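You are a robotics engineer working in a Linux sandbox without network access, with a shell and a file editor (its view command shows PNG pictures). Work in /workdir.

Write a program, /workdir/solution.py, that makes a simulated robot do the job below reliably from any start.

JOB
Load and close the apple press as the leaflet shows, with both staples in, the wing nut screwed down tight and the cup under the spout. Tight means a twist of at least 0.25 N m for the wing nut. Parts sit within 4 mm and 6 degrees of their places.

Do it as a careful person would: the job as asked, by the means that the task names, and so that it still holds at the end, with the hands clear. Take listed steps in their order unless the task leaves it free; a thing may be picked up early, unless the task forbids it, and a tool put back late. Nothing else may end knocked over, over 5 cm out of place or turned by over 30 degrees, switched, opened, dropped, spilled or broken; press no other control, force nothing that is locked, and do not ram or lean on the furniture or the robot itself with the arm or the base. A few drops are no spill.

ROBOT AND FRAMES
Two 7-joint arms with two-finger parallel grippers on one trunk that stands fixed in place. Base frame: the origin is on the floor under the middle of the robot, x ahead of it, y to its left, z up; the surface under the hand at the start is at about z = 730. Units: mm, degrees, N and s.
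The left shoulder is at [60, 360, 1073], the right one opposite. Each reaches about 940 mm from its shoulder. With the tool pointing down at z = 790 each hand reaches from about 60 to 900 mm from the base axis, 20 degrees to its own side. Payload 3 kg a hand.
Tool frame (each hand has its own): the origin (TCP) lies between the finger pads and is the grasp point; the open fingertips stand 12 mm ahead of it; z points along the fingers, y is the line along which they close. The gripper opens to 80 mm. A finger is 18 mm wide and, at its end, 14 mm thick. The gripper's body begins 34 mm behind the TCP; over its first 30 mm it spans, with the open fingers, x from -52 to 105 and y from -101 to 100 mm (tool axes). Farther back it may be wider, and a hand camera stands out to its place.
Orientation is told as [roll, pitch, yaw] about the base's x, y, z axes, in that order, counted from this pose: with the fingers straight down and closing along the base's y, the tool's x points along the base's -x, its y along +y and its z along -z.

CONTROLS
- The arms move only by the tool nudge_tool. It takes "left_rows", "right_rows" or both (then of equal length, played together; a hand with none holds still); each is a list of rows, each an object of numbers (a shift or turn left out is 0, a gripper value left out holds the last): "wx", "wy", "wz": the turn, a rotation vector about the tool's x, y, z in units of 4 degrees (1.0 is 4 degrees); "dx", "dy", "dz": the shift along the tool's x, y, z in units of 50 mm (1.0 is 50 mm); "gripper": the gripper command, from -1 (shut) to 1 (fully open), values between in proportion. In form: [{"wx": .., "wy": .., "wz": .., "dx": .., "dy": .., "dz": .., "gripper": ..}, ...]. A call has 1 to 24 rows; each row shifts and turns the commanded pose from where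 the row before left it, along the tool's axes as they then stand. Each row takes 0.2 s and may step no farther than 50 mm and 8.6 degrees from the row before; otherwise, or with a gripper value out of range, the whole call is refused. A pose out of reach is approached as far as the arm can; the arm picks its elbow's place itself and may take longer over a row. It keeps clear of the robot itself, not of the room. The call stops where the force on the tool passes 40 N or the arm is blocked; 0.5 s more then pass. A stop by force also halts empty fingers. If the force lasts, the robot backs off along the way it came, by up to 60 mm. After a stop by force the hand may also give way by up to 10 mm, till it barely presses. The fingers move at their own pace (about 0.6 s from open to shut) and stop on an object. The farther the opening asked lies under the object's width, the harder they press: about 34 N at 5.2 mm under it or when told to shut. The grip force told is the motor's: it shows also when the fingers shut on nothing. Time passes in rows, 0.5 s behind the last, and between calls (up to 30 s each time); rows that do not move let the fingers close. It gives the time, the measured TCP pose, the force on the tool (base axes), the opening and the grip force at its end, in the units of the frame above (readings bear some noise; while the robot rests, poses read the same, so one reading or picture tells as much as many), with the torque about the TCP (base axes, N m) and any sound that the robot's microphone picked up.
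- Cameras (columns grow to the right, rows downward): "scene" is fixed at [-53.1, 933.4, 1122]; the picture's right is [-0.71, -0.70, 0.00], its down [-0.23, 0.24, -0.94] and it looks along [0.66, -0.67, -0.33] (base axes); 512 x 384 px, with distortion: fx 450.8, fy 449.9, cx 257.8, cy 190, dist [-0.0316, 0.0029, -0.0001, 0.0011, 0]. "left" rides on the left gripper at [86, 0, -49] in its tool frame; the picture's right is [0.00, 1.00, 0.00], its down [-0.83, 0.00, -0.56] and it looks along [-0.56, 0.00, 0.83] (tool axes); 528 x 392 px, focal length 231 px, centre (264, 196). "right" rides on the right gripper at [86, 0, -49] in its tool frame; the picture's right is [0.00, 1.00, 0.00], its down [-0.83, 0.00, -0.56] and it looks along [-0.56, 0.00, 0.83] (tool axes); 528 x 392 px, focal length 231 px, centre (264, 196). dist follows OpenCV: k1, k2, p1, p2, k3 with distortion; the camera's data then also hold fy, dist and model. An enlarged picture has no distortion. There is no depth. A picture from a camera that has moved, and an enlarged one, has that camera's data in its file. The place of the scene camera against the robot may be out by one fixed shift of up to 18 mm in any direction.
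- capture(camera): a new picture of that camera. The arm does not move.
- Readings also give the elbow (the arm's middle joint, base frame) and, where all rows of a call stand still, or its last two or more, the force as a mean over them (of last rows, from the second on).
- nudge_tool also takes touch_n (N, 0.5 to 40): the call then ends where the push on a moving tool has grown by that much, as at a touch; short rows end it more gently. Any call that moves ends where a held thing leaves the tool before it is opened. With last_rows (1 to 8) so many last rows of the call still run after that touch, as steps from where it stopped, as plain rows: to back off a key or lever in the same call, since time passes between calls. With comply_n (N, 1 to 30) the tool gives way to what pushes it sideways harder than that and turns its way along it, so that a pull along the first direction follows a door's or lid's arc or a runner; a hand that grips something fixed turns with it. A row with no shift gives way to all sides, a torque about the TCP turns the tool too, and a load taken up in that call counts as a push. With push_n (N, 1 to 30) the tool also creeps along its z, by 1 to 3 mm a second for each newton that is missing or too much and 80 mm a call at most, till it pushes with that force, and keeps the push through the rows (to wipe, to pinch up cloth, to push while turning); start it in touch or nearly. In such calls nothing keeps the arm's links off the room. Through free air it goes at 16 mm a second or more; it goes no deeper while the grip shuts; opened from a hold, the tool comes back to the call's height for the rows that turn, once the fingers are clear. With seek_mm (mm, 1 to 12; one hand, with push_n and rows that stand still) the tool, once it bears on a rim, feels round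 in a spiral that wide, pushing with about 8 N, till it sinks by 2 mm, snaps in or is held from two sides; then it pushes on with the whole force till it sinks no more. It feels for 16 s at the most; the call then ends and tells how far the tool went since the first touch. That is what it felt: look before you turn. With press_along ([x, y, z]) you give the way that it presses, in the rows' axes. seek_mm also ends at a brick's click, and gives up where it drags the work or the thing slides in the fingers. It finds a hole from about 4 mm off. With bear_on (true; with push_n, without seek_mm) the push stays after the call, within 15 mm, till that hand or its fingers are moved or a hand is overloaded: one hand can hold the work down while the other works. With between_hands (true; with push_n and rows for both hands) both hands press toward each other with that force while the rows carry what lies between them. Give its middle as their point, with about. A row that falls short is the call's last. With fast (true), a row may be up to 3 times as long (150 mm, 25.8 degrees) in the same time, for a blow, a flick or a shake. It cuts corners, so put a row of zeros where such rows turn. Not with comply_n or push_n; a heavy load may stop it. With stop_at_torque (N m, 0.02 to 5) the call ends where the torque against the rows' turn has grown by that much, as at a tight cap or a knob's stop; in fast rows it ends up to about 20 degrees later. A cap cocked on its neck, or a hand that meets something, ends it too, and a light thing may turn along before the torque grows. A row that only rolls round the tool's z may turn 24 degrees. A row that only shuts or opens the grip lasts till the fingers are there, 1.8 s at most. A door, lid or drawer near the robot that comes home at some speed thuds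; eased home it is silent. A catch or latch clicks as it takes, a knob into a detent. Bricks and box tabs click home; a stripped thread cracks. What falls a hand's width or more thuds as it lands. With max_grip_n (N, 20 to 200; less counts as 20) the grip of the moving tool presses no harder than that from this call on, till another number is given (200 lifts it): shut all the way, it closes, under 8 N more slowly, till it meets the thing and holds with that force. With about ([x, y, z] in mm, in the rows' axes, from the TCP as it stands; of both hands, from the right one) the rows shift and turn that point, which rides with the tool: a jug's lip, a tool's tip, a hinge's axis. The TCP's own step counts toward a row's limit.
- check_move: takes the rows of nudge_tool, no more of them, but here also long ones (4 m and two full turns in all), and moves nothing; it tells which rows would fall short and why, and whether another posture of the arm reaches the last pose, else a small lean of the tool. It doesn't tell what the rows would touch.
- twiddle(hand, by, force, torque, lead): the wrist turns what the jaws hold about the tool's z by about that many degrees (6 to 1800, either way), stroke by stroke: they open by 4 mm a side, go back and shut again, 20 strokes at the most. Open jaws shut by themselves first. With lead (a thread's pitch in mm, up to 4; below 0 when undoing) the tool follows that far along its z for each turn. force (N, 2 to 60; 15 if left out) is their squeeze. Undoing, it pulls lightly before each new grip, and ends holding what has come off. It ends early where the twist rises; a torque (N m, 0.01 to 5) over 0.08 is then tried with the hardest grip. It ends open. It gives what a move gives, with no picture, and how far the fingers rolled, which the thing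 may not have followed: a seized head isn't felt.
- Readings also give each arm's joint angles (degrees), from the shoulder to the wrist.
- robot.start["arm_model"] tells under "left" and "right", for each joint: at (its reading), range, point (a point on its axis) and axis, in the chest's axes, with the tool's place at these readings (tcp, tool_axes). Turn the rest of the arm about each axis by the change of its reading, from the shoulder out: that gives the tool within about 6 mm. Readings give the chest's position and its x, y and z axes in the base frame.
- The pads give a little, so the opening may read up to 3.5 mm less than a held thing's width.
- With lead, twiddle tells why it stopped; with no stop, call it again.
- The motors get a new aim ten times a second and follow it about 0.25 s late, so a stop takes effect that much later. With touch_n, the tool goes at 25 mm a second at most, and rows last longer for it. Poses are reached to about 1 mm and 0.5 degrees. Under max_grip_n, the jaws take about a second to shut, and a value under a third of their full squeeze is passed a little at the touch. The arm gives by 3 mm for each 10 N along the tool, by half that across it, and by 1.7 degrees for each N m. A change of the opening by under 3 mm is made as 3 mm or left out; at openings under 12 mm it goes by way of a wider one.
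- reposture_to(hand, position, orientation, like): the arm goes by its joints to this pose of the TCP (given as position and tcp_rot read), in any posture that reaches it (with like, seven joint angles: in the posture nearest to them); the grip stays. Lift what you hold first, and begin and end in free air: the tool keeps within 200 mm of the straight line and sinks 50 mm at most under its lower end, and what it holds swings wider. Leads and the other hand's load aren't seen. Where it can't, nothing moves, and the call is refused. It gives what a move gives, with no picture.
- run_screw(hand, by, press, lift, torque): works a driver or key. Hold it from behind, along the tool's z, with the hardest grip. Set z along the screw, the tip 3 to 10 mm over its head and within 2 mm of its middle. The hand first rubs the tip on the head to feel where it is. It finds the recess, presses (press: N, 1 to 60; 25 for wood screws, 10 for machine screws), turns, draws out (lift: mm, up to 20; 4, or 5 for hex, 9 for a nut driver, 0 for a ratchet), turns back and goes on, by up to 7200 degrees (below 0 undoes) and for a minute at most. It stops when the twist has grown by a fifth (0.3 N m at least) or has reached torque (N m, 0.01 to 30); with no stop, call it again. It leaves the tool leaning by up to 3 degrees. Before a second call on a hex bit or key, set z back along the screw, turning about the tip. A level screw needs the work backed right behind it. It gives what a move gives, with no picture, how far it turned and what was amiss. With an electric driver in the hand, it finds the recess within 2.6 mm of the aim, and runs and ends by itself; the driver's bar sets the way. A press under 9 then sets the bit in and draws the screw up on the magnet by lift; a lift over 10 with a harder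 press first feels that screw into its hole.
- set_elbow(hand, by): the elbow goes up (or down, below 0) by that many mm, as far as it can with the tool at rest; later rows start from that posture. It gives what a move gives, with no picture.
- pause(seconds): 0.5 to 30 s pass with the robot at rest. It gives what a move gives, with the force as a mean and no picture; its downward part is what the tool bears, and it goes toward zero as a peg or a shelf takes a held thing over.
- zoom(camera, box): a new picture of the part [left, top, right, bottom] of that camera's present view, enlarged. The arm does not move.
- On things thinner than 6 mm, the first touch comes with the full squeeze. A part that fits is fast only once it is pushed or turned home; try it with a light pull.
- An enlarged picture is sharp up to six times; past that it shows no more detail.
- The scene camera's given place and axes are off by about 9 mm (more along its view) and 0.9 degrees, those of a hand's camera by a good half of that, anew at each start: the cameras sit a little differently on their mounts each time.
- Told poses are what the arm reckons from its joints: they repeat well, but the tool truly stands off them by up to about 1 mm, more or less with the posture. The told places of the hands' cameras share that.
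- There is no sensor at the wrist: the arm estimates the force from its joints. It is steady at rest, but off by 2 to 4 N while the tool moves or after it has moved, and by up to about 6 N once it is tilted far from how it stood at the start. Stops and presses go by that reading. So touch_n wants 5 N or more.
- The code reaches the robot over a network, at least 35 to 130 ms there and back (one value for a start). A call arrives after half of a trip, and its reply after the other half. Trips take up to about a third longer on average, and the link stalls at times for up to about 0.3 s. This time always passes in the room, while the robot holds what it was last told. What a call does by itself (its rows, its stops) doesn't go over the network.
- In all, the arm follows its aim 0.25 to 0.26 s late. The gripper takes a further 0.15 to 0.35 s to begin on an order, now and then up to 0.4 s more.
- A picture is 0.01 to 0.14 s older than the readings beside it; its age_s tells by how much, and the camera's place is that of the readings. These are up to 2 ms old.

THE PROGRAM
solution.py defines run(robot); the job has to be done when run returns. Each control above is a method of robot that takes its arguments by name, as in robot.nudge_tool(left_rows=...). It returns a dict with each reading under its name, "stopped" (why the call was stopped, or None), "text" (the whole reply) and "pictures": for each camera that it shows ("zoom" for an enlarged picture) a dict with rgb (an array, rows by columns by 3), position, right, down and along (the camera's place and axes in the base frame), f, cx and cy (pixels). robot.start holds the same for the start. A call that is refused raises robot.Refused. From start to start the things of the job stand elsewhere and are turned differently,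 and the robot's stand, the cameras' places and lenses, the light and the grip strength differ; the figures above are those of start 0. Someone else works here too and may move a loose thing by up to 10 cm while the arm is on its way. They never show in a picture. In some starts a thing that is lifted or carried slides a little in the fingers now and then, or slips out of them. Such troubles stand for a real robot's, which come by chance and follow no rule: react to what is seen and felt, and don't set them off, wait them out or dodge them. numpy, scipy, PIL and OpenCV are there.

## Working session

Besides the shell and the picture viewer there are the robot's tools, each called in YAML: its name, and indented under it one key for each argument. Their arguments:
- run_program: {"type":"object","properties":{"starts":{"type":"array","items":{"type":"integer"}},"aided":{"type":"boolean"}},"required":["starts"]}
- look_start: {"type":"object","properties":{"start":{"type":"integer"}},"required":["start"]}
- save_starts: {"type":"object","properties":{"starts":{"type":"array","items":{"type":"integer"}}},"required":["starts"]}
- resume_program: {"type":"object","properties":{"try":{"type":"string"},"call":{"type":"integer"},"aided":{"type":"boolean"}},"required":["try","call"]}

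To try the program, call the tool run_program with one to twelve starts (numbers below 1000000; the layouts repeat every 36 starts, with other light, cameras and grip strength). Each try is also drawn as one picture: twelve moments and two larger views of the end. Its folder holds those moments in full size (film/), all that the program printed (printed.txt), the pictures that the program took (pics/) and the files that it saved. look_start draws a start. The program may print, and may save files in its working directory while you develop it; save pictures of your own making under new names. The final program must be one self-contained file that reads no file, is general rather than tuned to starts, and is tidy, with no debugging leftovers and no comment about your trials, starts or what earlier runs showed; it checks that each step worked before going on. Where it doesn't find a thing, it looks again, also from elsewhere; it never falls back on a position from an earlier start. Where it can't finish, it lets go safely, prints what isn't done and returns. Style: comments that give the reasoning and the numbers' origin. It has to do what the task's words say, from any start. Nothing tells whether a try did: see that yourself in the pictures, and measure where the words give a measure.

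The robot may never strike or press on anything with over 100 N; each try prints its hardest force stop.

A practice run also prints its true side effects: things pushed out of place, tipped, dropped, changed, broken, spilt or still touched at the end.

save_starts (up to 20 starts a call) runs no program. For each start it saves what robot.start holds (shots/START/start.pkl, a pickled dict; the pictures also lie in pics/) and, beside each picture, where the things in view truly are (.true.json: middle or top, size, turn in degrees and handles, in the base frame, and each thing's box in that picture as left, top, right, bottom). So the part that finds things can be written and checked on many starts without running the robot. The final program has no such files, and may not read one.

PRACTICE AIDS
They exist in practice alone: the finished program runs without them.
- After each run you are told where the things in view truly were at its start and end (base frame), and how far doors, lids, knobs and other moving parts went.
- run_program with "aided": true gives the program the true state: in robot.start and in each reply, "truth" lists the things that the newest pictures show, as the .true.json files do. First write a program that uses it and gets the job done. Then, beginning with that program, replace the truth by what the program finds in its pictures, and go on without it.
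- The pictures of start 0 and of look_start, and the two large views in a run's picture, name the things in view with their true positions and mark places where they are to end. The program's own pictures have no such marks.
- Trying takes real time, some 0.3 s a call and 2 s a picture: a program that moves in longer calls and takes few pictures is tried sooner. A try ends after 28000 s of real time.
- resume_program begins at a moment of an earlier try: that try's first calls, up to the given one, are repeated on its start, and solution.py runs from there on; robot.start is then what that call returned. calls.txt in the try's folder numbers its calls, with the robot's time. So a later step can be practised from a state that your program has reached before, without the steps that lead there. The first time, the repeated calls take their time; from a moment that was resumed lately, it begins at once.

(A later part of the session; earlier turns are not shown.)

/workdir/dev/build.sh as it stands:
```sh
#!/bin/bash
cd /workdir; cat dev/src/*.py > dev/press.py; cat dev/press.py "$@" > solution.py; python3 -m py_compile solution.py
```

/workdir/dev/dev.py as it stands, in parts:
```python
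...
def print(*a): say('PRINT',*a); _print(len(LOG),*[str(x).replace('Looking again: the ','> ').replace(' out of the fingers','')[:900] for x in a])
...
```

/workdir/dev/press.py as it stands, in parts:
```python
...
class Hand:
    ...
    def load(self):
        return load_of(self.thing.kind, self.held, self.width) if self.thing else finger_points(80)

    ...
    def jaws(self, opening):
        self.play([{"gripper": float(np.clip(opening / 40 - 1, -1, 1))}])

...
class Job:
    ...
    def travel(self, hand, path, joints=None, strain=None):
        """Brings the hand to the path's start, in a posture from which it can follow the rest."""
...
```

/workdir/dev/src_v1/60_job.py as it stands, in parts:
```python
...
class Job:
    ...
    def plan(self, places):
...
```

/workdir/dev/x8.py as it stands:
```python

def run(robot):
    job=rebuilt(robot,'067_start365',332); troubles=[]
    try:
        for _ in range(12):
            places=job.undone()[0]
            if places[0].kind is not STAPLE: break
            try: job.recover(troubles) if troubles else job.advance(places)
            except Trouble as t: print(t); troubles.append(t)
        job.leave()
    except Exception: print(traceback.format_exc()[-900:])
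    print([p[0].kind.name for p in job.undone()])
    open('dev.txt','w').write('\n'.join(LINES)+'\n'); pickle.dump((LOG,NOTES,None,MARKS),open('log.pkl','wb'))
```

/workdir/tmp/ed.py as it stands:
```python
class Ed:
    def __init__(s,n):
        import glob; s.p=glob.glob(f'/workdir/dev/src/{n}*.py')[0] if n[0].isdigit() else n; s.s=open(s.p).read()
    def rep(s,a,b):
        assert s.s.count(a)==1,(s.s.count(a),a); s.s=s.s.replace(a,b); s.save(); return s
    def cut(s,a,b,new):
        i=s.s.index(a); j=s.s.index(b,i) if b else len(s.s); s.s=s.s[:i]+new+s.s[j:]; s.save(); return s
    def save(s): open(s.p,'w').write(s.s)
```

```bash
cd /workdir; cut -c1-230 runs/068_start365/dev.txt | head -40; head -30 runs/068_start365/calls.txt | cut -c1-100; ls runs/068_start365/pics | head
```

```text
0 == staple rest 1 left lean 40 roll 0.0 skew 0 cost 11.1 DRAG [-88.0, 122.0] [543.0, 449.0, 734.0] grip [-20.0, -12.0, 48.0] t 629.8
5 PRINT the left hand ended 77 mm short (stopped in row 4 (left hand): the force on the tool changed by as much as was asked; the commanded pose now lies on the row's line, as far along as the tool got)
8 look around stand [554.0, 281.0, 854.0]
22      loc stand 0.75 4056 by [-0.5, 0.2, 0.0] 0.1 err [-0.8, -0.3, -0.3] 0.5 tilt 0.0/0
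22      misfit basket half 0.41
22      misfit staple 0.31
22      misfit basket half 0.11
22 missing []
22 == staple rest 1 left lean 40 roll 0.0 skew 0 cost 11.1 DRAG [-88.0, 122.0] [543.0, 449.0, 734.0] grip [-20.0, -12.0, 48.0] t 682.1
27 PRINT the left hand ended 75 mm short (stopped in row 4 (left hand): the force on the tool changed by as much as was asked; the commanded pose now lies on the row's line, as far along as the tool got)
30 look around stand [553.0, 282.0, 854.0]
44      loc stand 0.74 4032 by [0.1, 0.1, 0.0] 0.0 err [-0.7, -0.2, -0.3] 0.5 tilt 0.0/0
44      misfit basket half 0.41
44      misfit staple 0.4
44      misfit basket half 0.1
44 missing []
44 == staple rest 1 left lean 40 roll 0.0 skew 0 cost 11.1 DRAG [-88.0, 122.0] [543.0, 449.0, 734.0] grip [-20.0, -12.0, 48.0] t 731.5
49 PRINT the left hand ended 75 mm short (stopped in row 4 (left hand): the force on the tool changed by as much as was asked; the commanded pose now lies on the row's line, as far along as the tool got)
52 look around stand [553.0, 282.0, 854.0]
66      loc stand 0.73 4048 by [0.1, 0.0, 0.0] 0.0 err [-0.6, -0.2, -0.3] 0.5 tilt 0.0/0
66      misfit basket half 0.4
66      misfit staple 0.24
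66      misfit basket half 0.06
66 missing []
66 == staple rest 1 left lean 40 roll 0.0 skew 0 cost 11.1 DRAG [-88.0, 122.0] [543.0, 449.0, 734.0] grip [-20.0, -12.0, 48.0] t 780.7
71 PRINT the left hand ended 73 mm short (stopped in row 5 (left hand): the force on the tool changed by as much as was asked; the commanded pose now lies on the row's line, as far along as the tool got)
74 look around stand [553.0, 282.0, 854.0]
87       reposture left 
87 PRINT repo ok [492.0, 247.0, 1088.0] [17.0, -24.0, 2.0, 145.0, -17.0, 48.0, 58.0] [15.0, -24.0, 3.0, 145.0, -16.0, 48.0, 58.0]
89      loc stand 0.68 4060 by [-0.0, -0.1, 0.0] 0.1 err [-0.6, -0.3, -0.3] 0.3 tilt 0.0/0
89      misfit basket half 0.44
89      misfit staple 0.17
89      misfit basket half 0.4
89 missing []
89 == staple rest 1 left lean 40 roll 0.0 skew 0 cost 11.1 DRAG [-88.0, 122.0] [543.0, 449.0, 734.0] grip [-20.0, -12.0, 48.0] t 838.8
94 PRINT the left hand ended 73 mm short (stopped in row 5 (left hand): the force on the tool changed by as much as was asked; the commanded pose now lies on the row's line, as far along as the tool got)
97 look around stand [553.0, 282.0, 854.0]
111      loc stand 0.67 4051 by [-0.1, -0.1, 0.0] 0.0 err [-0.7, -0.4, -0.3] 0.4 tilt 0.0/0
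111      misfit basket half 0.44
111      misfit staple 0.18
1 1.0 s nudge_tool
2 1.8 s nudge_tool
3 1.9 s check_move
4 7.3 s nudge_tool
5 8.7 s nudge_tool
6 9.5 s nudge_tool
7 9.6 s check_move
8 13.4 s nudge_tool
9 13.5 s capture
10 13.7 s check_move
11 17.4 s nudge_tool
12 17.5 s capture
13 17.7 s check_move
14 23.1 s nudge_tool
15 24.5 s nudge_tool
16 24.6 s capture
17 24.7 s check_move
18 30.1 s nudge_tool
19 31.5 s nudge_tool
20 31.6 s capture
21 31.7 s check_move
22 37.1 s nudge_tool
23 38.5 s nudge_tool
24 38.6 s capture
25 38.8 s check_move
26 44.3 s nudge_tool
27 45.7 s nudge_tool
28 46.5 s nudge_tool
29 46.6 s check_move
30 52.0 s nudge_tool
372_left.json
372_left.png
386_left.json
386_left.png
389_left.json
389_left.png
392_left.json
392_left.png
396_left.json
396_left.png
```

View /workdir/runs/068_start365/film.png

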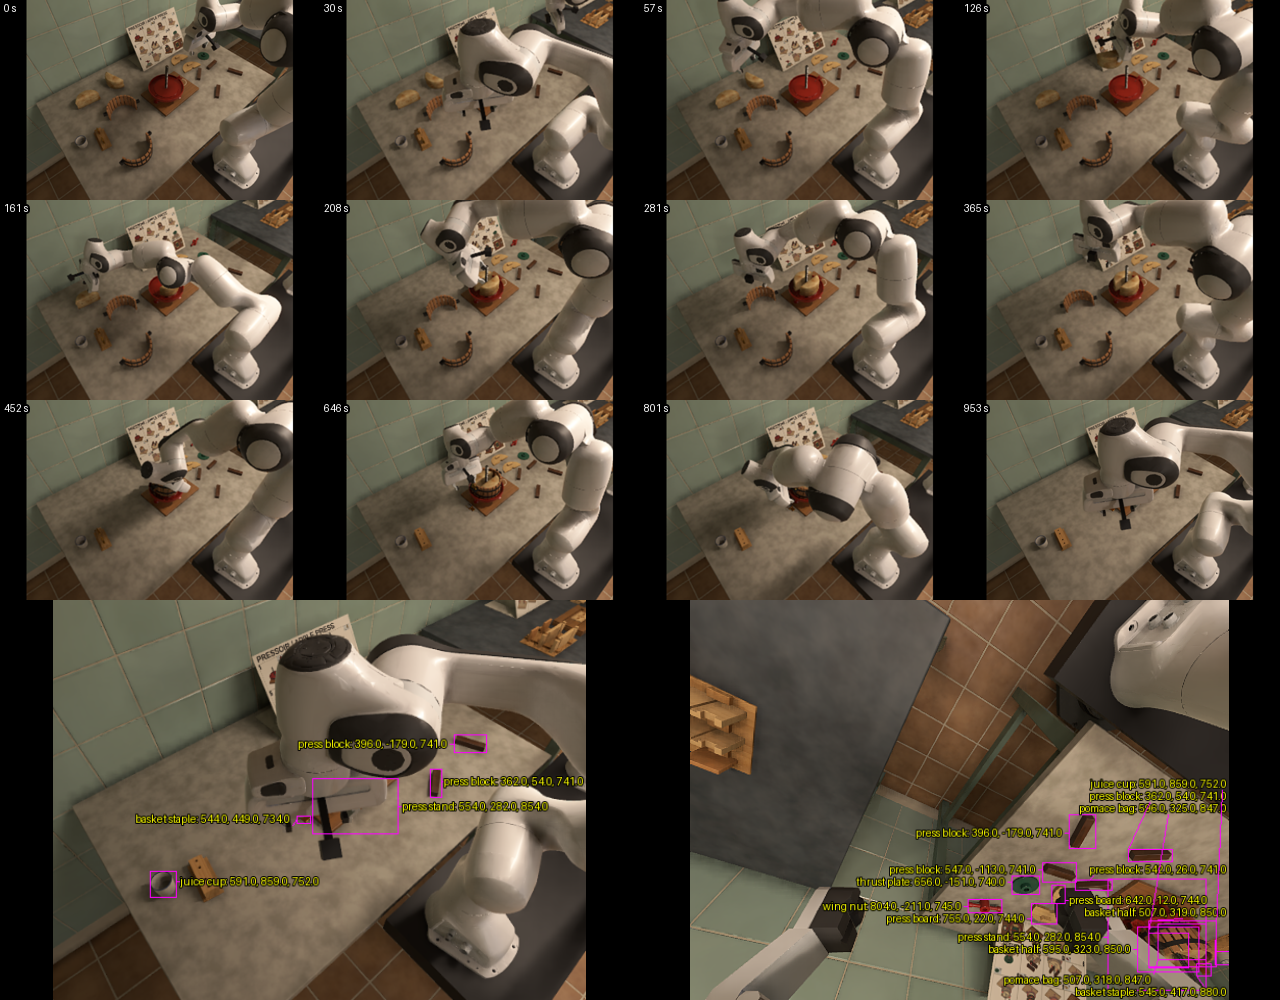

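```bash
cd /workdir && cat dev/src/40_hands.py && sed -n '1,/^class Goal/p' dev/src/30_planning.py
```

```text
# ---------------------------------------------------------------- moving the hands

class Link:
    """The robot, with the latest of each reading."""

    def __init__(self, robot):
        self.robot, self.readings = robot, dict(robot.start)

    def call(self, tool, **arguments):
        try:
            reply = getattr(self.robot, tool)(**arguments)
        except self.robot.Refused as refusal:
            raise Refusal(f"{tool} was refused: {refusal}") from None
        self.readings.update(reply)
        return reply


def rows_along(start, way, step, turn):
    """Rows from start through the frames of the way, at most step mm and turn degrees each."""
    rows = []
    for goal in way:
        distance, angle = apart(start, goal)
        count = int(np.ceil(max(distance / step, angle / turn, 1e-6)))
        poses = [between(start, goal, k / count) for k in range(count + 1)]
        for before, after in zip(poses, poses[1:]):
            change = inv(before) @ after
            values = map(float, [*change[:3, 3] / 50, *rotvec(change[:3, :3]) / 4])
            rows.append(dict(zip(("dx", "dy", "dz", "wx", "wy", "wz"), values)))
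        start = goal
    return rows


class Hand:
    TOUCH = 7.0  # clear of the 2 to 4 N by which the force of a moving arm is off

    def __init__(self, link, name):
        self.link, self.name = link, name
        self.arm, self.camera = Arm(link.readings, name), Camera()
        self.thing, self.grip, self.held = None, None, None  # what it holds, how, and that thing's frame in the tool's
        self.aims = []  # that thing at each free spot that the hand has made for with it
        self.way_out = np.array(UP)  # for the empty fingers, from where they stand

    def reading(self, key):
        return np.array(self.link.readings[f"{self.name}_{key}"], float)

    @property
    def pose(self):
        axes = Rotation.from_euler("xyz", self.reading("tcp_rot"), degrees=True).as_matrix() @ DOWN
        return frame(self.reading("position"), axes)

    @property
    def joints(self):
        return self.reading("joint angles")

    @property
    def width(self):
        return float(self.reading("grip_width"))

    def load(self):
        return load_of(self.thing.kind, self.held, self.width) if self.thing else finger_points(80)

    def tool_for(self, pose):
        """The tool's frame that puts the held thing at this pose."""
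        return pose @ inv(self.held)

    def look(self):
        picture = self.link.call("capture", camera=self.name)["pictures"][self.name]
        self.check_hold()
        return View(picture, self.camera, self.pose, self.width)

    def play(self, rows, **options):
        """Plays any number of rows and tells why they stopped, if they did."""
        for first in range(0, len(rows), 24):
            reply = self.link.call("nudge_tool", **{f"{self.name}_rows": rows[first:first + 24]}, **options)
            stopped = reply["stopped"]
            self.check_hold("left the tool" in (stopped or ""))
            if stopped:
                return stopped
        return None

    def check_hold(self, slipped=False):
        if self.thing:
            self.thing.pose = self.pose @ self.held
            if slipped or self.width < 2:  # the thinnest thing that is held, a staple's tab, is 4 mm
                thing, self.thing = self.thing, None
                raise Lost(thing, "slipped out of the fingers")

    def move(self, *way, step=40.0, turn=8.0, **options):
        """Moves through the frames of the way, in rows within the task's 50 mm and 8.6 degrees."""
        stopped = self.play(rows_along(self.pose, way, step, turn), **options)
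        distance, angle = apart(self.pose, way[-1])
        if stopped or distance > 8 or angle > 3:
            raise Trouble(f"the {self.name} hand ended {distance:.0f} mm short ({stopped or 'out of reach'})")

    def feel(self, goal, step=5.0, touch=TOUCH):
        """Moves gently towards the goal and tells whether something was touched on the way."""
        return bool(self.play(rows_along(self.pose, [goal], step, 2.0), touch_n=touch))

    def settle(self, goal):
        """The joints stick by up to 1 mm; a few more steps take that out."""
        for _ in range(3):
            distance, angle = apart(self.pose, goal)
            if distance < 0.45 and angle < 0.35:
                return
            self.move(goal, step=10.0, turn=3.0)

    def reaches(self, way):
        reply = self.link.call("check_move", **{f"{self.name}_rows": rows_along(self.pose, way, 1000.0, 90.0)})
        return "every row is in reach" in reply["text"]

    def reposture(self, goal, joints):
        angles = Rotation.from_matrix(goal[:3, :3] @ DOWN).as_euler("xyz", degrees=True)
        self.link.call("reposture_to", hand=self.name, position=goal[:3, 3].tolist(),
                       orientation=angles.tolist(), like=joints.tolist())
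        self.check_hold()

    def raise_elbow(self):
        self.link.call("set_elbow", hand=self.name, by=150)
        self.check_hold()

    def jaws(self, opening):
        self.play([{"gripper": float(np.clip(opening / 40 - 1, -1, 1))}])

    def roll(self, angle, step, **options):
        count = int(np.ceil(abs(angle) / step))
        return self.play([{"wz": float(angle / count / 4)}] * count, **options)

    def come_to(self, thing, grip):
        """Feels the last of the way to a grip. Beside a flat part the fingertips may just touch the table."""
        tool = thing.pose @ grip.tool
        if not self.feel(tool):
            self.settle(tool)
        elif apart(self.pose, tool)[0] > 2.5:
            raise Trouble(f"the {self.name} hand touched something on its way to the {thing.kind.name}", thing)

    def grasp(self, thing, grip):
        self.jaws(0)
        slack = 4 if grip.exact else 9  # the pads give by up to 3.5 mm; a skewed part may also turn
        if not grip.width - slack < self.width < grip.span + slack:
            raise Trouble(f"the jaws shut to {self.width:.0f} mm on the {thing.kind.name}, not {grip.width:.0f}", thing)
        self.thing, self.grip, self.held, self.aims = thing, grip, inv(self.pose) @ thing.pose, []
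        self.way_out = np.array(UP)

    def draw(self, goal):
        """Slides what lies under the fingers along; the pads have more friction than the table."""
        rows = [{}] * 5 + rows_along(self.pose, [at_height(goal, self.pose[2, 3])], 5.0, 2.0)
        self.play(rows, push_n=8, press_along=(-self.pose[2, :3]).tolist())
        # The push leaves the commanded pose some millimetres lower than the tool, so the lift may end that short.
        self.play(rows_along(self.pose, [shifted(self.pose, z=HOVER)], 15.0, 8.0))

    def turn_over(self, flip):
        """Scoops up the plate's rim as the jaws shut, rolls it over and lets it down on its other face."""
        # The lower the finger goes, the deeper it gets under the rim; so it feels for the table and backs off it.
        self.feel(shifted(self.pose, z=-4), step=1.2)
        start = shifted(self.pose, z=1.7)
        under, *over, down = flip.way(start)
        self.move(start, under, step=2.0)
        self.jaws(0)
        if self.width > 3:  # the disc is 6 mm thick
            self.move(*over, step=6.0, turn=4.0)
            self.feel(shifted(down, z=-10), step=2.0)
        for opening in (20, 50, 80):  # the rim comes down with the lower finger
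            self.jaws(opening)
        self.move(shifted(self.pose, z=HOVER), step=15.0)

    def lower(self, pose, fall=0.0):
        """Lowers the held part by feel to about this pose and tells whether it got down there.

        The last 6 mm go slowly, since a stop takes effect 0.25 s late. Heights are known to about
        2 mm, and a part that rests on an edge or a rim stays higher than that.
        """
        tool = self.tool_for(pose)
        if not (self.pose[2, 3] > tool[2, 3] + fall + 7 and self.feel(shifted(tool, z=fall + 6), step=4.0)):
            self.feel(shifted(tool, z=-10), step=1.2)
        return self.pose[2, 3] - tool[2, 3] < fall + 2.8

    def let_go(self, by):
        self.thing = None
        self.jaws(self.width + by)

# ---------------------------------------------------------------- reach and room

WRIST = 207.0  # behind the TCP, from the arm's model
# Balls of 62 mm radius cover wrist and forearm with some 10 mm to spare:
# so far towards the elbow, and so far to the side of its shell.
BULK, BALLS = 62.0, np.array([(0, 0), (0, 70), (75, 70), (150, 40), (220, 0), (300, 0)])
IMPOSSIBLE = 50.0  # the cost of a frame that the arm cannot reach


class Arm:
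    """The arm's kinematics from robot.start["arm_model"], for many postures at a time."""

    def __init__(self, start, hand):
        model = start["arm_model"][hand]
        chest = frame(start["chest position"], np.array(start["chest axes"]).T)
        self.at = np.array(model["at"], float)
        self.low, self.high = np.array(model["range"], float).T
        self.low[3] = 36  # the elbow's bend at which the arm is fully stretched
        self.points = apply(chest, model["point"])
        self.axes = np.array(model["axis"]) @ chest[:3, :3].T
        self.axes /= norm(self.axes, axis=1)[:, None]
        self.tool = chest @ frame(model["tcp"], Rotation.from_matrix(np.array(model["tool_axes"]).T).as_matrix())
        self.shoulder = self.points[0]
        mirror = np.sign(self.axes[4] @ (self.points[5] - self.points[3]))  # the two arms are mirror images
        self.balls = mirror * BALLS * [-1, 1]
        self.columns = np.array([apply(chest, start["arm_model"][side]["point"][0])[:2] for side in HANDS])
        self.easy = np.array([0, 10, 0, 110, 0, 70, (self.low[6] + self.high[6]) / 2])  # elbow up, tool down

    def forward(self, joints):
        """The tool's frame, and a point and the direction of each joint's axis."""
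        turn, shift = np.tile(np.eye(3), (len(joints), 1, 1)), np.zeros((len(joints), 3))
        points, axes = [], []
        for point, axis, angle in zip(self.points, self.axes, np.radians(joints - self.at).T):
            points.append(turn @ point + shift)
            axes.append(turn @ axis)
            cross = np.cross(np.eye(3), axis)
            turn = turn @ (np.eye(3) + np.sin(angle)[:, None, None] * cross
                           + (1 - np.cos(angle))[:, None, None] * (cross @ cross))
            shift = points[-1] - turn @ point
        tool = np.tile(np.eye(4), (len(joints), 1, 1))
        tool[:, :3, :3], tool[:, :3, 3] = turn @ self.tool[:3, :3], turn @ self.tool[:3, 3] + shift
        return tool, np.stack(points, 1), np.stack(axes, 1)

    def clear(self, tools):
        """Whether hand and wrist keep off the columns, 180 mm thick, that the two arms stand on."""
        probes = np.array([[0, 100, -70], [0, -100, -70], [110, 0, -50], [0, 0, -WRIST], [0, 0, -WRIST - 70]])
        points = np.einsum("nij,kj->nki", tools[:, :2, :3], probes) + tools[:, None, :2, 3]
        return (norm(points[:, :, None] - self.columns, axis=3).min(2) > [135, 135, 135, 195, 185]).all(1)

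    def approach(self, joints, goals, rounds, relax=0.0):
        """Damped least squares towards the goals; relax eases the posture meanwhile.

        Gives the joints and what is left of the way in mm (a degree counts as 5 mm).
        """
        for left in range(rounds, -1, -1):
            tool, points, axes = self.forward(joints)
            turn = Rotation.from_matrix(goals[:, :3, :3] @ tool[:, :3, :3].transpose(0, 2, 1)).as_rotvec()
            error = np.hstack([(goals[:, :3, 3] - tool[:, :3, 3]) / 300, turn])
            if left == 0:
                return joints, np.where(self.clear(goals), 300 * norm(error, axis=1), np.inf)
            jacobian = np.concatenate([np.cross(axes, tool[:, None, :3, 3] - points) / 300, axes], 2)
            stuck = np.minimum(joints - self.low, self.high - joints) < 0.5
            pull = np.zeros_like(joints)
            if left > 3:  # the last rounds are left to the goal alone
                near = np.clip(25 - (joints - self.low), 0, 25) - np.clip(25 - (self.high - joints), 0, 25)
                pull = relax * np.radians((self.easy - joints) * [0.1, 0.3, 1, 0, 0.15, 0.1, 0] + near)
            weighted = jacobian * np.where(stuck, 0.1, 1)[..., None]
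            wanted = error - np.einsum("nji,nj->ni", jacobian, pull)
            gram = jacobian.transpose(0, 2, 1) @ weighted + 3e-4 * np.eye(6)
            step = np.degrees(pull + (weighted @ np.linalg.solve(gram, wanted[..., None]))[..., 0])
            step *= np.minimum(1, 20 / (np.abs(step).max(1, keepdims=True) + 1e-9))
            joints = np.clip(joints + step, self.low, self.high)

    def strain(self, joints, miss, relief):
        """0 for an easy posture, more near the joints' ends or with the forearm near a thing, else infinite."""
        # The robot's control picks the elbow's place itself, so a joint is wanted some 25 degrees from its ends.
        room = np.minimum(joints - self.low, self.high - joints)
        tight = (np.clip(1 - room / [25, 25, 25, 22, 25, 25, 25], 0, 1) ** 2).max(1)
        elbow_out = np.abs(np.sin(np.radians(joints[:, 1])) * np.sin(np.radians(joints[:, 2])))
        _, points, axes = self.forward(joints)
        gap = relief.distance(points[:, 5, None] + self.balls @ axes[:, 4:6]).min(1) - BULK
        near = 3 * np.clip(1 - gap / 45, 0, 1) ** 2 + np.clip(10 - gap, 0, 14)
        cost = 3 * tight + 1.5 * elbow_out + (joints[:, 4] / 120) ** 2 + near
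        return np.where((miss < 1.5) & (room.min(1) > 1.5) & (gap > -4), cost, np.inf)

    def solve(self, goals, relief):
        """An elbow-up posture for each goal, and its strain."""
        goals = np.asarray(goals)
        wrist = goals[:, :3, 3] - WRIST * goals[:, :3, 2] - self.shoulder
        bearing = np.degrees(np.arctan2(wrist[:, 1], wrist[:, 0]))
        heading = np.degrees(np.arctan2(-goals[:, 0, 1], goals[:, 1, 1]))
        seed = np.tile(self.easy, (len(goals), 1))
        seed[:, 0] = bearing * np.sign(self.axes[0, 2])
        seed[:, 6] += wrap((heading - bearing) * np.sign(self.axes[6, 2]) - self.easy[6])
        joints, miss = self.approach(np.clip(seed, self.low + 5, self.high - 5), goals, 30, relax=0.3)
        return joints, self.strain(joints, miss, relief)

    def follow(self, joints, paths, relief):
        """The last postures and all strains along paths of frames, moving as little as the robot's control does."""
        joints, strains = np.broadcast_to(joints, (len(paths), 7)), []
        for goals in np.asarray(paths).transpose(1, 0, 2, 3):
            joints, miss = self.approach(joints, goals, 3)
            strains.append(self.strain(joints, miss, relief))
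        return joints, np.stack(strains, 1)

    def best_way(self, joints, start, path, relief, load):
        """The easiest way from start to a path that the arm then follows: its cost, its frames, the last posture."""
        ways, costs = zip(*ways_over(relief, start, path[0], load))
        postures, strains = self.follow(joints, [way + path for way in ways], relief)
        beyond = np.isinf(strains)
        strains[beyond] = 0
        costs = costs + IMPOSSIBLE * beyond.sum(1) + strains[:, -len(path):].max(1) + 0.3 * strains.max(1)
        best = costs.argmin()
        return costs[best], ways[best], postures[best]

    def roll_room(self, joints):
        """How far the tool can still roll forwards about its z, till the last joint is 30 degrees from its end."""
        forwards = self.axes[6] @ self.tool[:3, 2] > 0
        return (self.high[6] - joints[6] if forwards else joints[6] - self.low[6]) - 30

    def gate(self, pose):
        """A frame turned like this one, within easy reach and 110 mm above the screw."""
        wrist = (pose[:3, 3] - WRIST * pose[:3, 2] - self.shoulder)[:2]
        pull = wrist * (np.clip(norm(wrist), 330, 520) / norm(wrist) - 1)  # the elbow is half bent there
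        return shifted(at_height(pose, TABLE + SCREW_TOP + 110), *pull)

    def ahead(self, pose):
        """The frame swung about the shoulder till the wrist is straight ahead of it, well away from the trunk."""
        x, y, _ = pose[:3, 3] - WRIST * pose[:3, 2] - self.shoulder
        return upright(*self.shoulder, -np.degrees(np.arctan2(y, x))) @ frame(-self.shoulder) @ pose


class Relief:
    """The heights of all things over a grid. Most grips come and go vertically, so this is all they need."""

    CELL = 2.0
    CORNER = np.array([-200.0, -1100.0])  # the grid covers what the hands reach in front of the robot
    SHAPE = (750, 1250)

    def __init__(self, things):
        self.heights = np.full(self.SHAPE, TABLE, np.float32)
        self.grown = {}
        for thing in things:
            for solid in thing.kind.shape.solids:
                self.add(solid, thing.pose)
        self.tree = cKDTree(np.vstack([np.zeros((0, 3))] + [apply(thing.pose, thing.kind.points) for thing in things]))

    def add(self, solid, pose):
        cells = (apply(pose, solid.corners)[:, :2] - self.CORNER) / self.CELL
        low = np.clip(np.floor(cells.min(0)).astype(int), 0, self.SHAPE)
        high = np.clip(np.ceil(cells.max(0)).astype(int) + 1, 0, self.SHAPE)
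        grid = np.mgrid[low[0]:high[0], low[1]:high[1]].transpose(1, 2, 0) * self.CELL + self.CORNER
        planes = solid.planes @ inv(pose)
        level = -(grid @ planes[:, :2].T + planes[:, 3]) / (planes[:, 2] + 1e-9)
        top, bottom = level[..., planes[:, 2] >= -1e-9].min(-1), level[..., planes[:, 2] < -1e-9].max(-1)
        patch = self.heights[low[0]:high[0], low[1]:high[1]]
        np.maximum(patch, np.where(top >= bottom, top, 0), out=patch, casting="unsafe")

    def distance(self, points):
        """How far the points are from the table or the nearest thing."""
        return np.minimum(self.tree.query(points, distance_upper_bound=2 * BULK)[0], points[..., 2] - TABLE)

    def under(self, points, margin):
        """The greatest height within margin of each point, sideways."""
        if margin not in self.grown:
            size = 2 * int(round(margin / self.CELL)) + 1
            self.grown[margin] = cv2.dilate(self.heights, cv2.getStructuringElement(cv2.MORPH_ELLIPSE, (size, size)))
        cells = np.clip(np.rint((points[..., :2] - self.CORNER) / self.CELL), 0, np.subtract(self.SHAPE, 1)).astype(int)
        return self.grown[margin][cells[..., 0], cells[..., 1]]

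    def clearance(self, poses, points, margin):
        """For each pose, how high its points stay above all that is within margin of them sideways."""
        clouds = (apply(pose, points) for pose in poses)
        return np.array([(cloud[:, 2] - self.under(cloud, margin)).min() for cloud in clouds])

    def crowding(self, tool, opening):
        """0 where the hand has ample room, more where it has little, infinite where it does not fit.

        Things are measured to about 1 mm and the arm adds as much, so less room than that costs the most.
        """
        if (self.clearance([tool], finger_points(opening), 0)[0] < 0.5
                or self.clearance([tool], HOUSING_POINTS, 2)[0] < 2):
            return np.inf
        tight = [self.clearance([tool], finger_points(opening), 2)[0] < 0.5,
                 self.clearance([tool], finger_points(opening), 4)[0] < 0.5,
                 self.clearance([tool], HOUSING_POINTS, 6)[0] < 4,
                 self.clearance([tool], HOUSING_POINTS, 12)[0] < 4]
        return float(np.dot(tight, [1.0, 0.5, 1.0, 0.4]))


# ---------------------------------------------------------------- planning a transfer

HOVER = 60.0  # the look before a grip is taken from this far above it
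APPROACH = 50.0  # and the hand feels its way in from this far
LIFT = 40.0  # a part is lifted straight by this much; that draws a staple out of its holder
RELEASE = 8.0  # the jaws open by this much to let go
OPENINGS = (26.0, 12.0)  # and by this much more than the part's width to take it
DETOUR = 2.5  # the cost of putting a part down on the way, on the scale of strain and crowding
AWKWARD = 6.5  # a detour is weighed once the straight transfer costs more than this
DESPERATE = 16.0  # and dragging once that does too
FRICTION = 0.45  # of wood or cloth on a table top
MEETING_POINTS = ((490, -60, TABLE + 180), (490, -30, TABLE + 280), (490, 0, TABLE + 380))  # both arms reach here
WAIT = 220.0  # the hands wait this far back from where they meet
# A way at best stays above the tallest loose part wherever that may stand. For more cost it
# goes as high as the screw, for the forearm's sake, or hugs the table, for the reach's.
FLOORS = ((TABLE + BASKET_HEIGHT, 0.0), (TABLE + SCREW_TOP, 0.3), (TABLE, 0.8))


class Goal:
```

```bash
cd /workdir && export OMP_NUM_THREADS=1 OPENBLAS_NUM_THREADS=1 && cat > tmp/s68.py <<'EOF'
import sys,pickle; sys.path.insert(0,'/workdir/dev')
from press import *
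np.set_printoptions(precision=1,suppress=True,linewidth=200)
L,N,_,M=pickle.load(open('/workdir/runs/068_start365/log.pkl','rb'))
_,_,model,_=pickle.load(open('/workdir/runs/067_start365/log.pkl','rb'))
for i in [2,3,4,5,7,25,26,27,69,70,71,92,93,94]:
    tool,a,r=L[i]; rows=a.get('left_rows') or []
    print(i+1,tool,len(rows),{k:v for k,v in a.items() if 'rows' not in k},r.get('left_position'),r.get('left_tcp_rot'),'F',r.get('left_wrist_force'),'T',r.get('left_wrist_torque'),r.get('left_joint angles'),r.get('left_elbow'))
print(L[4][2]['text']); print(L[4][1])
EOF
python3 tmp/s68.py; sed -n '/^class Goal/,/def drags/p' dev/src/30_planning.py
```

```text
3 nudge_tool 18 {'touch_n': 12.0} [551.1, 467.5, 941.1] [0.2, 20.6, -9.9] F [0.0, -2.6, 0.2] T [0.32, 0.04, -0.03] [-5.7, 12.6, -4.5, 120.0, -6.7, 67.0, -16.4] [208.0, 380.9, 1362.9]
4 nudge_tool 12 {} [524.7, 459.9, 940.2] [0.0, 40.2, 60.1] F [-1.3, -1.2, -1.5] T [0.25, -0.19, 0.12] [-11.8, 16.3, -10.3, 117.4, 26.3, 81.7, 25.4] [220.0, 408.0, 1352.9]
5 nudge_tool 8 {'touch_n': 12.0} [524.4, 460.7, 889.9] [-0.7, 39.9, 59.4] F [-0.6, -2.8, -0.6] T [0.27, -0.22, 0.13] [-12.0, 21.1, -9.7, 118.6, 27.9, 76.0, 22.1] [243.0, 413.1, 1338.1]
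6 nudge_tool 1 {} [524.6, 460.3, 890.1] [-0.4, 39.8, 59.6] F [-0.3, -2.8, -0.3] T [0.28, -0.22, 0.13] [-11.9, 21.1, -9.7, 118.5, 27.7, 76.1, 22.3] [243.0, 413.1, 1338.1]
8 nudge_tool 16 {} [475.4, 441.0, 1087.9] [0.2, 39.7, 60.0] F [-2.0, -2.0, -1.2] T [0.31, -0.24, 0.17] [-11.4, -3.1, -10.8, 119.7, 22.5, 96.1, 33.6] [120.0, 388.1, 1393.1]
26 nudge_tool 2 {} [524.5, 459.5, 941.2] [-0.2, 40.4, 59.9] F [-1.0, -2.7, 0.0] T [0.29, -0.29, 0.19] [-32.8, 16.3, 11.8, 117.7, 21.6, 79.9, 29.2] [208.8, 436.0, 1353.9]
27 nudge_tool 8 {'touch_n': 12.0} [524.6, 460.4, 887.9] [-0.6, 39.8, 59.7] F [-0.5, -1.8, -0.5] T [0.23, -0.11, 0.06] [-31.9, 21.3, 11.2, 119.2, 21.4, 73.0, 27.2] [229.8, 446.9, 1337.9]
28 nudge_tool 1 {} [524.5, 460.5, 888.2] [-0.2, 39.8, 59.9] F [-0.6, -1.8, -0.8] T [0.24, -0.11, 0.03] [-31.8, 21.3, 11.2, 119.1, 21.2, 73.2, 27.5] [229.8, 446.9, 1337.9]
70 nudge_tool 2 {} [524.1, 460.3, 940.9] [-0.1, 40.1, 60.0] F [-1.2, -2.2, 0.9] T [0.33, -0.27, 0.17] [-74.4, 26.8, 56.5, 118.7, 5.4, 75.8, 42.5] [176.0, 517.9, 1335.0]
71 nudge_tool 8 {'touch_n': 12.0} [525.4, 460.5, 886.0] [-0.5, 40.3, 59.9] F [-0.8, -1.4, 0.4] T [0.2, -0.26, 0.24] [-70.7, 33.2, 52.2, 119.6, 1.2, 69.6, 43.0] [193.2, 542.1, 1309.9]
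72 nudge_tool 1 {} [524.9, 459.7, 886.3] [-0.1, 40.2, 60.1] F [-0.4, -0.8, 0.2] T [0.21, -0.21, 0.27] [-70.6, 33.1, 52.2, 119.7, 1.2, 69.6, 43.2] [192.9, 541.0, 1309.9]
93 nudge_tool 2 {} [524.3, 459.8, 942.5] [-0.1, 39.6, 60.1] F [-0.8, -1.9, 0.6] T [0.29, -0.21, 0.12] [-1.7, 16.6, -20.9, 117.5, 28.5, 82.5, 23.7] [222.8, 394.0, 1354.1]
94 nudge_tool 8 {'touch_n': 12.0} [524.1, 460.6, 886.1] [-0.7, 40.2, 59.8] F [-0.5, -0.8, 1.0] T [0.21, -0.23, 0.2] [-1.0, 22.9, -21.5, 118.1, 32.1, 77.9, 19.1] [253.1, 394.1, 1333.9]
95 nudge_tool 1 {} [524.3, 460.7, 886.5] [-0.1, 40.1, 59.9] F [-0.3, 0.2, 2.2] T [0.14, -0.29, 0.22] [-0.8, 23.0, -21.5, 117.9, 31.6, 78.1, 19.5] [254.0, 393.2, 1334.0]
time_s: 652.2
left_position: [524.4, 460.7, 889.9]
left_tcp_rot: [-0.7, 39.9, 59.4]
left_wrist_force: [-0.6, -2.8, -0.6]
left_wrist_torque: [0.27, -0.22, 0.13]
left_grip_width: 79.6
left_grip_force: 0.0
left_joint angles: [-12.0, 21.1, -9.7, 118.6, 27.9, 76.0, 22.1]
left_elbow: [243.0, 413.1, 1338.1]
right_position: [270.4, -620.5, 1158.4]
right_tcp_rot: [0.1, -0.2, 30.3]
right_wrist_force: [-0.5, 0.1, -0.9]
right_wrist_torque: [0.01, -0.03, 0.05]
right_grip_width: 80.0
right_grip_force: 0.0
right_joint angles: [-22.4, -44.9, -21.8, 142.7, -15.2, 80.4, -65.8]
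right_elbow: [-108.0, -324.1, 1351.2]
left joints allow a turn about the tool's z of: [240.0, -100.0]
chest position: [-0.2, -0.1, 1073.0]
chest axes: [[1.0, 0.0, 0.0001], [0.0, 1.0, -0.0001], [-0.0001, 0.0001, 1.0]]
stopped in row 4 (left hand): the force on the tool changed by as much as was asked; the commanded pose now lies on the row's line, as far along as the tool got
{'left_rows': [{'dx': -0.20235261136081165, 'dy': 0.001765989864927633, 'dz': 0.2414438970149695, 'wx': -0.004025774729876809, 'wy': -0.012499996826901305, 'wz': 0.00478076118291201}, {'dx': -0.2021412452696893, 'dy': 0.001765608633611464, 'dz': 0.2416208870058472, 'wx': -0.004025774729877021, 'wy': -0.012499996826900967, 'wz': 0.004780761182912475}, {'dx': -0.2019297249535623, 'dy': 0.0017651071135196617, 'dz': 0.2417976923536935, 'wx': -0.0040257747298768085, 'wy': -0.012499996826902568, 'wz': 0.0047807611829121886}, {'dx': -0.2017180506137973, 'dy': 0.0017644853051308473, 'dz': 0.2419743128902246, 'wx': -0.004025774729876889, 'wy': -0.012499996826900894, 'wz': 0.004780761182912425}, {'dx': -0.2051057039080237, 'dy': -5.684341886080802e-16, 'dz': 0.2444354594939523, 'wx': -2.8890716433538973e-16, 'wy': -8.247659918707914e-17, 'wz': 7.185697859958521e-16}, {'dx': -0.2051057039080335, 'dy': -5.684341886080802e-16, 'dz': 0.2444354594939614, 'wx': -2.6175927544697497e-16, 'wy': 3.1509273599586043e-16, 'wz': -5.3789100816516516e-17}, {'dx': -0.20510570390802854, 'dy': -5.684341886080802e-16, 'dz': 0.24443545949395684, 'wx': -2.3461138655856026e-16, 'wy': 3.1509273599586043e-16, 'wz': -3.100931726300599e-17}, {'dx': -0.20510570390802713, 'dy': -5.684341886080802e-16, 'dz': 0.2444354594939523, 'wx': -2.0746349767014555e-16, 'wy': 3.1509273599586043e-16, 'wz': -8.229533709495426e-18}], 'touch_n': 12.0}
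class Goal:
    """A pose for a part and the way in to it: on the table, or at a place, riding with the stand."""

    def __init__(self, pose, place=None, stand=None):
        self.own, self.place, self.stand = pose, place, stand
        self.entry, self.rise, self.fall = (place.entry, place.rise, place.fall) if place else ((0, 0), LIFT, 0.0)

    def at(self, x=0.0, y=0.0, z=0.0):
        return (self.stand.pose if self.place else np.eye(4)) @ shifted(self.own, x, y, z)

    def above(self):
        return self.at(z=self.rise)

    def outside(self):
        return self.at(*self.entry, self.rise)

    def crowding(self, grip, relief):
        """The worst crowding of the hand where it lets go and on its level way in."""
        cost = relief.crowding(self.at(z=self.fall) @ grip.tool, min(grip.span + RELEASE, 80))
        for share in np.linspace(1, 0, int(norm(self.entry) / 8), endpoint=False):
            if np.isfinite(cost):
                tool = self.at(*share * np.array(self.entry), self.rise) @ grip.tool
                cost = max(cost, relief.crowding(tool, grip.span))
        return cost

    def paths(self, start, grip, load, relief):
        """The tool's paths from a grip at start to the release, with their costs."""
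        for way, cost in ways_over(relief, shifted(start, z=LIFT), self.outside() @ grip.tool, load):
            yield [*way, self.above() @ grip.tool, self.at() @ grip.tool], cost


class Drag(Goal):
    """A pose to which a part is drawn over the table, by fingers that bear on its top."""

    def paths(self, start, grip, load, relief):
        path = [between(start, self.at() @ grip.tool, share) for share in np.linspace(0.1, 1, 10)]
        if all(np.isfinite(relief.crowding(tool, grip.width)) for tool in path):
            yield path, 0.0


class Flip(Goal):
    """A pose to which the plate is rolled over, held by its rim, if it lies upside down."""

    def way(self, start):
        """Under the rim, over the top with the disc hanging 12 mm clear, and down till its far rim meets the table."""
        ahead = facing(start)
        under = shifted(start, *14 * ahead)
        across = (self.own[:3, 3] + 36 * ahead - under[:3, 3]) * [1, 1, 0]  # the plate ends 36 mm behind the TCP
        over = []
        for share in np.linspace(0, 1, 9):
            # The far rim hangs 95 mm from the TCP, which starts 45 mm above the table.
            up = 95 * np.cos(np.radians(SCOOP * (1 - 2 * share))) + 12 - 45
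            roll = rot(2 * SCOOP * share * np.cross(ahead, [0, 0, -1]))
            over.append(frame(under[:3, 3] + share * across + [0, 0, up], roll @ start[:3, :3]))
        return [under, *over, shifted(over[-1], z=-12)]

    def paths(self, start, grip, load, relief):
        yield self.way(start), 0.0


class Meeting(Goal):
    """A pose in the air at which the other hand takes a part over, to carry it onward to a goal or the table."""

    def __init__(self, pose, giving, hand, grip, onward):
        super().__init__(pose)
        self.giving, self.hand, self.grip, self.onward = giving, hand, grip, onward
        self.back = -WAIT * (pose @ giving.tool)[:3, 2]

    def above(self):
        return self.at(*self.back / 2)

    def outside(self):
        return self.at(*self.back)

    def clearance(self, kind, relief):
        """How high both hands and the part stay above all things, from where they wait to where they meet."""
        shares = np.linspace(0, 1, 9)  # the steps are shorter than twice the 16 mm that are kept free sideways
        tools = [backed(self.at() @ grip.tool, share * WAIT) for grip in (self.giving, self.grip) for share in shares]
        return min(relief.clearance(tools, np.vstack([HOUSING_POINTS, finger_points(80)]), 16).min(),
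                   relief.clearance([self.at(*share * self.back) for share in shares], kind.points, 16).min())


@dataclass
class Plan:
    """One transfer: a hand takes a thing with a grip and carries it to a goal."""

    hand: str
    thing: Thing
    grip: Grip
    opening: float
    goal: Goal
    cost: float
    strain: float = 0.0
    joints: np.ndarray = None  # at the start of the path
    path: list = None  # of the tool, from above the grip to the release


def ways_over(relief, start, end, load):
    """Ways up, across and down again, with their costs.

    They turn either way round and keep the hand and the points of its load 16 mm clear of all things.
    """
    points = np.vstack([HOUSING_POINTS, load])
    short = yaw_of(frame(axes=end[:3, :3] @ start[:3, :3].T))
    for turn in [short] + [short - np.sign(short) * 360] * int(abs(short) > 25):
        rest = frame(end[:3, 3], rot([0, 0, -turn]) @ end[:3, :3])
        line = [between(start, rest, share) for share in np.linspace(0, 1, 49)]
        line = [frame(pose[:3, 3], rot([0, 0, k / 48 * turn]) @ pose[:3, :3]) for k, pose in enumerate(line)]
        gaps = relief.clearance(line, points, 16)
        lowest = np.array([(points @ pose[2, :3]).min() + pose[2, 3] for pose in line])
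        for floor, cost in FLOORS:
            heights = np.array(line)[:, 2, 3] + np.maximum(16 - np.minimum(gaps, lowest - floor), 0)
            # Every fourth frame is kept, as high as its neighbours need; the way does not dip in between.
            knots = np.maximum(np.array(line)[::4, 2, 3],
                               maximum_filter1d(np.where(heights > np.array(line)[:, 2, 3], heights, 0), 9)[::4])
            hump = np.minimum(np.maximum.accumulate(knots), np.maximum.accumulate(knots[::-1])[::-1])
            way = [at_height(pose, z) for pose, z in zip(line[::4], hump)]
            yield [between(start, way[0], 0.5), *way, between(way[-1], end, 0.5), end], cost + abs(turn) / 360


def load_of(kind, held, width):
    """The points of the fingers and of what they hold, in the tool's frame."""
    return np.vstack([apply(held, kind.points), finger_points(width)])


def backed(tool, distance):
    return tool @ frame((0, 0, -distance))


def hands_clash(first, first_width, second, second_width, margin):
    """Whether two hands on one part come within margin of each other, also while one opens and backs away."""
    near = HOUSING_POINTS[HOUSING_POINTS[:, 2] > -130]
    for still, still_width, moving, width in ((first, first_width, second, second_width),
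                                              (second, second_width, first, first_width)):
        for back, extra in ((0, 0), (0, OPENINGS[1]), (12, OPENINGS[1]), (30, OPENINGS[1]), (60, OPENINGS[1])):
            points = apply(inv(still) @ backed(moving, back), np.vstack([near, finger_points(width + extra)]))
            if in_hand(points, still_width, margin).any():
                return True
    return False


@cache
def go_together(giving, taking):
    return not hands_clash(giving.tool, giving.width, taking.tool, taking.width, 5.0)


class Planner:
    """Picks hand, grip and way. A choice is a pair of a hand and a grip."""

    def __init__(self, arms):
        self.arms = arms

    def choose(self, things, parts, goals, table):
        """Plans that bring one of the parts to one of the goals, or a stage towards it."""
        kind = parts[0].kind
        direct = self.gives(goals, kind.upright.choices, Relief(besides(things, *parts)))
        plans, stages = [], {}
        for part in parts:
            relief = Relief(besides(things, part))
            takes = {(hand, grip): take for (hand, grip), take in self.takes_of(part, part.rest.choices, things).items()
                     if not grip.skew or relief.clearance([grip.swung(part.pose)], kind.points, 4)[0] > -1}
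            gives = direct if part.rest is kind.upright else self.meetings(part, direct, relief)
            plans += self.route(self.pair(part, takes, gives or self.flips(part, takes, relief, table)), relief)
            stages[part] = takes, gives, relief
        if min((plan.cost for plan in plans), default=np.inf) > AWKWARD:
            plans += [plan for part in parts for plan in self.via_table(part, *stages[part], table)]
        if direct and min((plan.cost for plan in plans), default=np.inf) > DESPERATE:
            plans += [plan for part in parts for plan in self.drags(part, things, stages[part][2], table)]
        return plans

    def strains(self, choices, tools, relief):
        """For each choice, the worst strain among its tool frames."""
        strains = np.full(len(choices), np.inf)
        for hand, arm in self.arms.items():
            own = [i for i, choice in enumerate(choices) if choice[0] == hand]
            if own:
                _, each = arm.solve(np.concatenate([tools[i] for i in own]), relief)
                strains[own] = each.reshape(len(own), -1).max(1)
        return strains

    def takes(self, poses, choices, relief):
        """For a part at each of the poses, {choice: (opening, cost)} of the choices that fit."""
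        options, tools = [], []
        for index, pose in enumerate(poses):
            fits = {grip: self.opening(pose, grip, relief) for grip in {grip: None for _, grip in choices}}
            for choice in choices:
                if fits[choice[1]]:
                    options.append((index, choice, *fits[choice[1]]))
                    tools.append([choice[1].before(pose, far) for far in (0, HOVER)])
        found, strains = [{} for _ in poses], self.strains([option[1] for option in options], tools, relief)
        for (index, choice, opening, cost), strain in zip(options, strains):
            if np.isfinite(strain):
                found[index][choice] = opening, cost + strain
        return found

    def takes_of(self, part, choices, things):
        """Like takes, for a part where it lies."""
        if part.askew or any(grip.way != UP for _, grip in choices):  # its own relief would bar a slanting way in
            choices, things = self.fitting(part.kind, part.rest, choices), besides(things, part)
        return self.takes([part.pose], choices, Relief(things))[0]

    def fitting(self, kind, rest, choices):
        """Those of the choices that the part itself leaves room for, if it lies level."""
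        part = Thing(kind, rest.at(0, 0, TABLE + 200, 0))
        own = Relief([part])
        return [(hand, grip) for hand, grip in choices if grip.way != UP or self.opening(part.pose, grip, own)]

    @staticmethod
    def opening(pose, grip, relief):
        """The widest opening with which the grip fits, and its cost; None if it does not fit."""
        steps = 1 if grip.way_out(pose)[2] > 0.9999 else 4  # a slanting way in is tried step by step
        for extra in OPENINGS:
            opening = min(80.0, grip.span + extra) if grip.width else 0.0
            cost = max(relief.crowding(grip.before(pose, HOVER * k / 3), opening) for k in range(steps))
            if np.isfinite(cost):
                return opening, grip.cost + cost + (OPENINGS[0] - extra) / 20
        return None

    def gives(self, goals, choices, relief):
        """{choice: [(goal, cost)]} of the choices that can put a part down at one of the goals."""
        options, tools = [], []
        for goal in goals:
            fits = {grip: goal.crowding(grip, relief) for grip in {grip: None for _, grip in choices}
                    if grip.exact or not goal.place}
            for choice in choices:
                if np.isfinite(fits.get(choice[1], np.inf)):
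                    options.append((choice, goal, fits[choice[1]]))
                    tools.append([goal.at() @ choice[1].tool, shifted(goal.outside() @ choice[1].tool, z=20)])
        found, strains = {}, self.strains([option[0] for option in options], tools, relief)
        for (choice, goal, cost), strain in zip(options, strains):
            if np.isfinite(strain):
                found.setdefault(choice, []).append((goal, cost + strain))
        return found

    @staticmethod
    def pair(thing, takes, gives):
        return [Plan(choice[0], thing, choice[1], opening, goal, cost + more)
                for choice, (opening, cost) in takes.items() for goal, more in gives.get(choice, [])]

    def route(self, plans, relief, tries=20):
        """Those of the cheapest plans for one thing whose whole path the arm can follow."""
        routed = []
        for hand, arm in self.arms.items():
            tried = []
            for plan in sorted((plan for plan in plans if plan.hand == hand), key=lambda plan: plan.cost)[:tries]:
                take = plan.thing.pose @ plan.grip.tool
                load = load_of(plan.thing.kind, inv(plan.grip.tool), plan.grip.span)
                hover = plan.grip.before(plan.thing.pose, HOVER)
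                tried += [replace(plan, cost=plan.cost + cost, path=[hover, take, *path])
                          for path, cost in plan.goal.paths(take, plan.grip, load, relief)]
            if tried:
                starts, _ = arm.solve([plan.path[0] for plan in tried], relief)
                strains = arm.follow(starts, [plan.path for plan in tried], relief)[1].max(1)
                routed += [replace(plan, joints=start, strain=strain, cost=plan.cost + strain)
                           for plan, start, strain in zip(tried, starts, strains) if np.isfinite(strain)]
        return routed

    def via_table(self, thing, takes, gives, relief, table):
        """The first legs of transfers in which the thing is put down on a free spot and taken anew."""
        onward = {choice: min(cost for _, cost in found) for choice, found in gives.items()}
        first = best_choices({choice: cost for choice, (_, cost) in takes.items()})
        goals, later = table_goals(thing.kind, thing.rest, relief, table), {}
        for goal, retakes in zip(goals, self.takes([goal.at() for goal in goals], best_choices(onward), relief)):
            if thing.rest is STAPLE.upright:
                later[goal] = 4 * DETOUR  # it falls over there, and has to be handed over
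            elif retakes:
                second_leg = min(cost + onward[choice] for choice, (_, cost) in retakes.items())
                later[goal] = DETOUR * (1 + thing.detours) + second_leg
        plans = self.pair(thing, takes, self.gives(list(later), first, relief))
        return self.route([replace(plan, cost=plan.cost + later[plan.goal]) for plan in plans], relief)

    def aside(self, things, thing, table):
        """Plans that put a thing down on a free spot."""
        relief = Relief(besides(things, thing))
        takes = self.takes_of(thing, thing.rest.choices, things)
        first = best_choices({choice: cost for choice, (_, cost) in takes.items()})
        gives = self.gives(table_goals(thing.kind, thing.rest, relief, table), first, relief)
        return self.route(self.pair(thing, takes, self.flips(thing, takes, relief, table) or gives), relief)

    @staticmethod
    def flips(thing, takes, relief, table):
        """Like gives, for the plate upside down. It comes to lie where it was, or further back where there is room."""
        found = {}
        for choice, back in itertools.product(takes if thing.rest is PLATE.rests[1] else (), (0, 70, 140)):
            start = thing.pose @ choice[1].tool
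            # As its rim rises, the closing finger first slides it ahead by up to 28 mm.
            swept = [shifted(thing.pose, *far * facing(start)) for far in range(28, -back - 1, -14)]
            goal = Flip(upright(*swept[-1][:3, 3] - [0, 0, PLATE_HEIGHT], 0))
            if (min(depth_in(table, pose[:3, 3]) for pose in swept) > PLATE.shape.radius
                    and relief.clearance(swept, PLATE.points, 2).min() > -1
                    and all(np.isfinite(relief.crowding(tool, 80)) for tool in goal.way(start))):
                found.setdefault(choice, []).append((goal, DETOUR + back / 70))
        return found

    def retakes(self, thing, poses, relief, table):
        """What the best grip would cost with the thing at each of the poses."""
        costs, choices = [], self.fitting(thing.kind, thing.rest, thing.rest.choices)
        for pose, takes in zip(poses, self.takes(poses, choices, relief)):
            useful = self.flips(Thing(PLATE, pose), takes, relief, table) if thing.rest is PLATE.rests[1] else takes
            costs.append(min((takes[choice][1] for choice in useful), default=np.inf))
        return costs

    def drags(self, thing, things, relief, table):
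```

```bash
cd /workdir/tmp && python3 - <<'EOF'
from ed import Ed
Ed('60').rep('''        thing, grip = plan.thing, plan.grip
        self.travel(hand, plan.path, plan.joints, plan.strain)
''','''        thing, grip = plan.thing, plan.grip
        if hand.width > plan.opening + 3:  # beside something tall there may be no room for wider jaws
            hand.jaws(plan.opening)
        self.travel(hand, plan.path, plan.joints, plan.strain)
''')
EOF
cd .. && ./dev/build.sh dev/dev.py dev/res.py dev/x8.py
```

```text
(no output)
```

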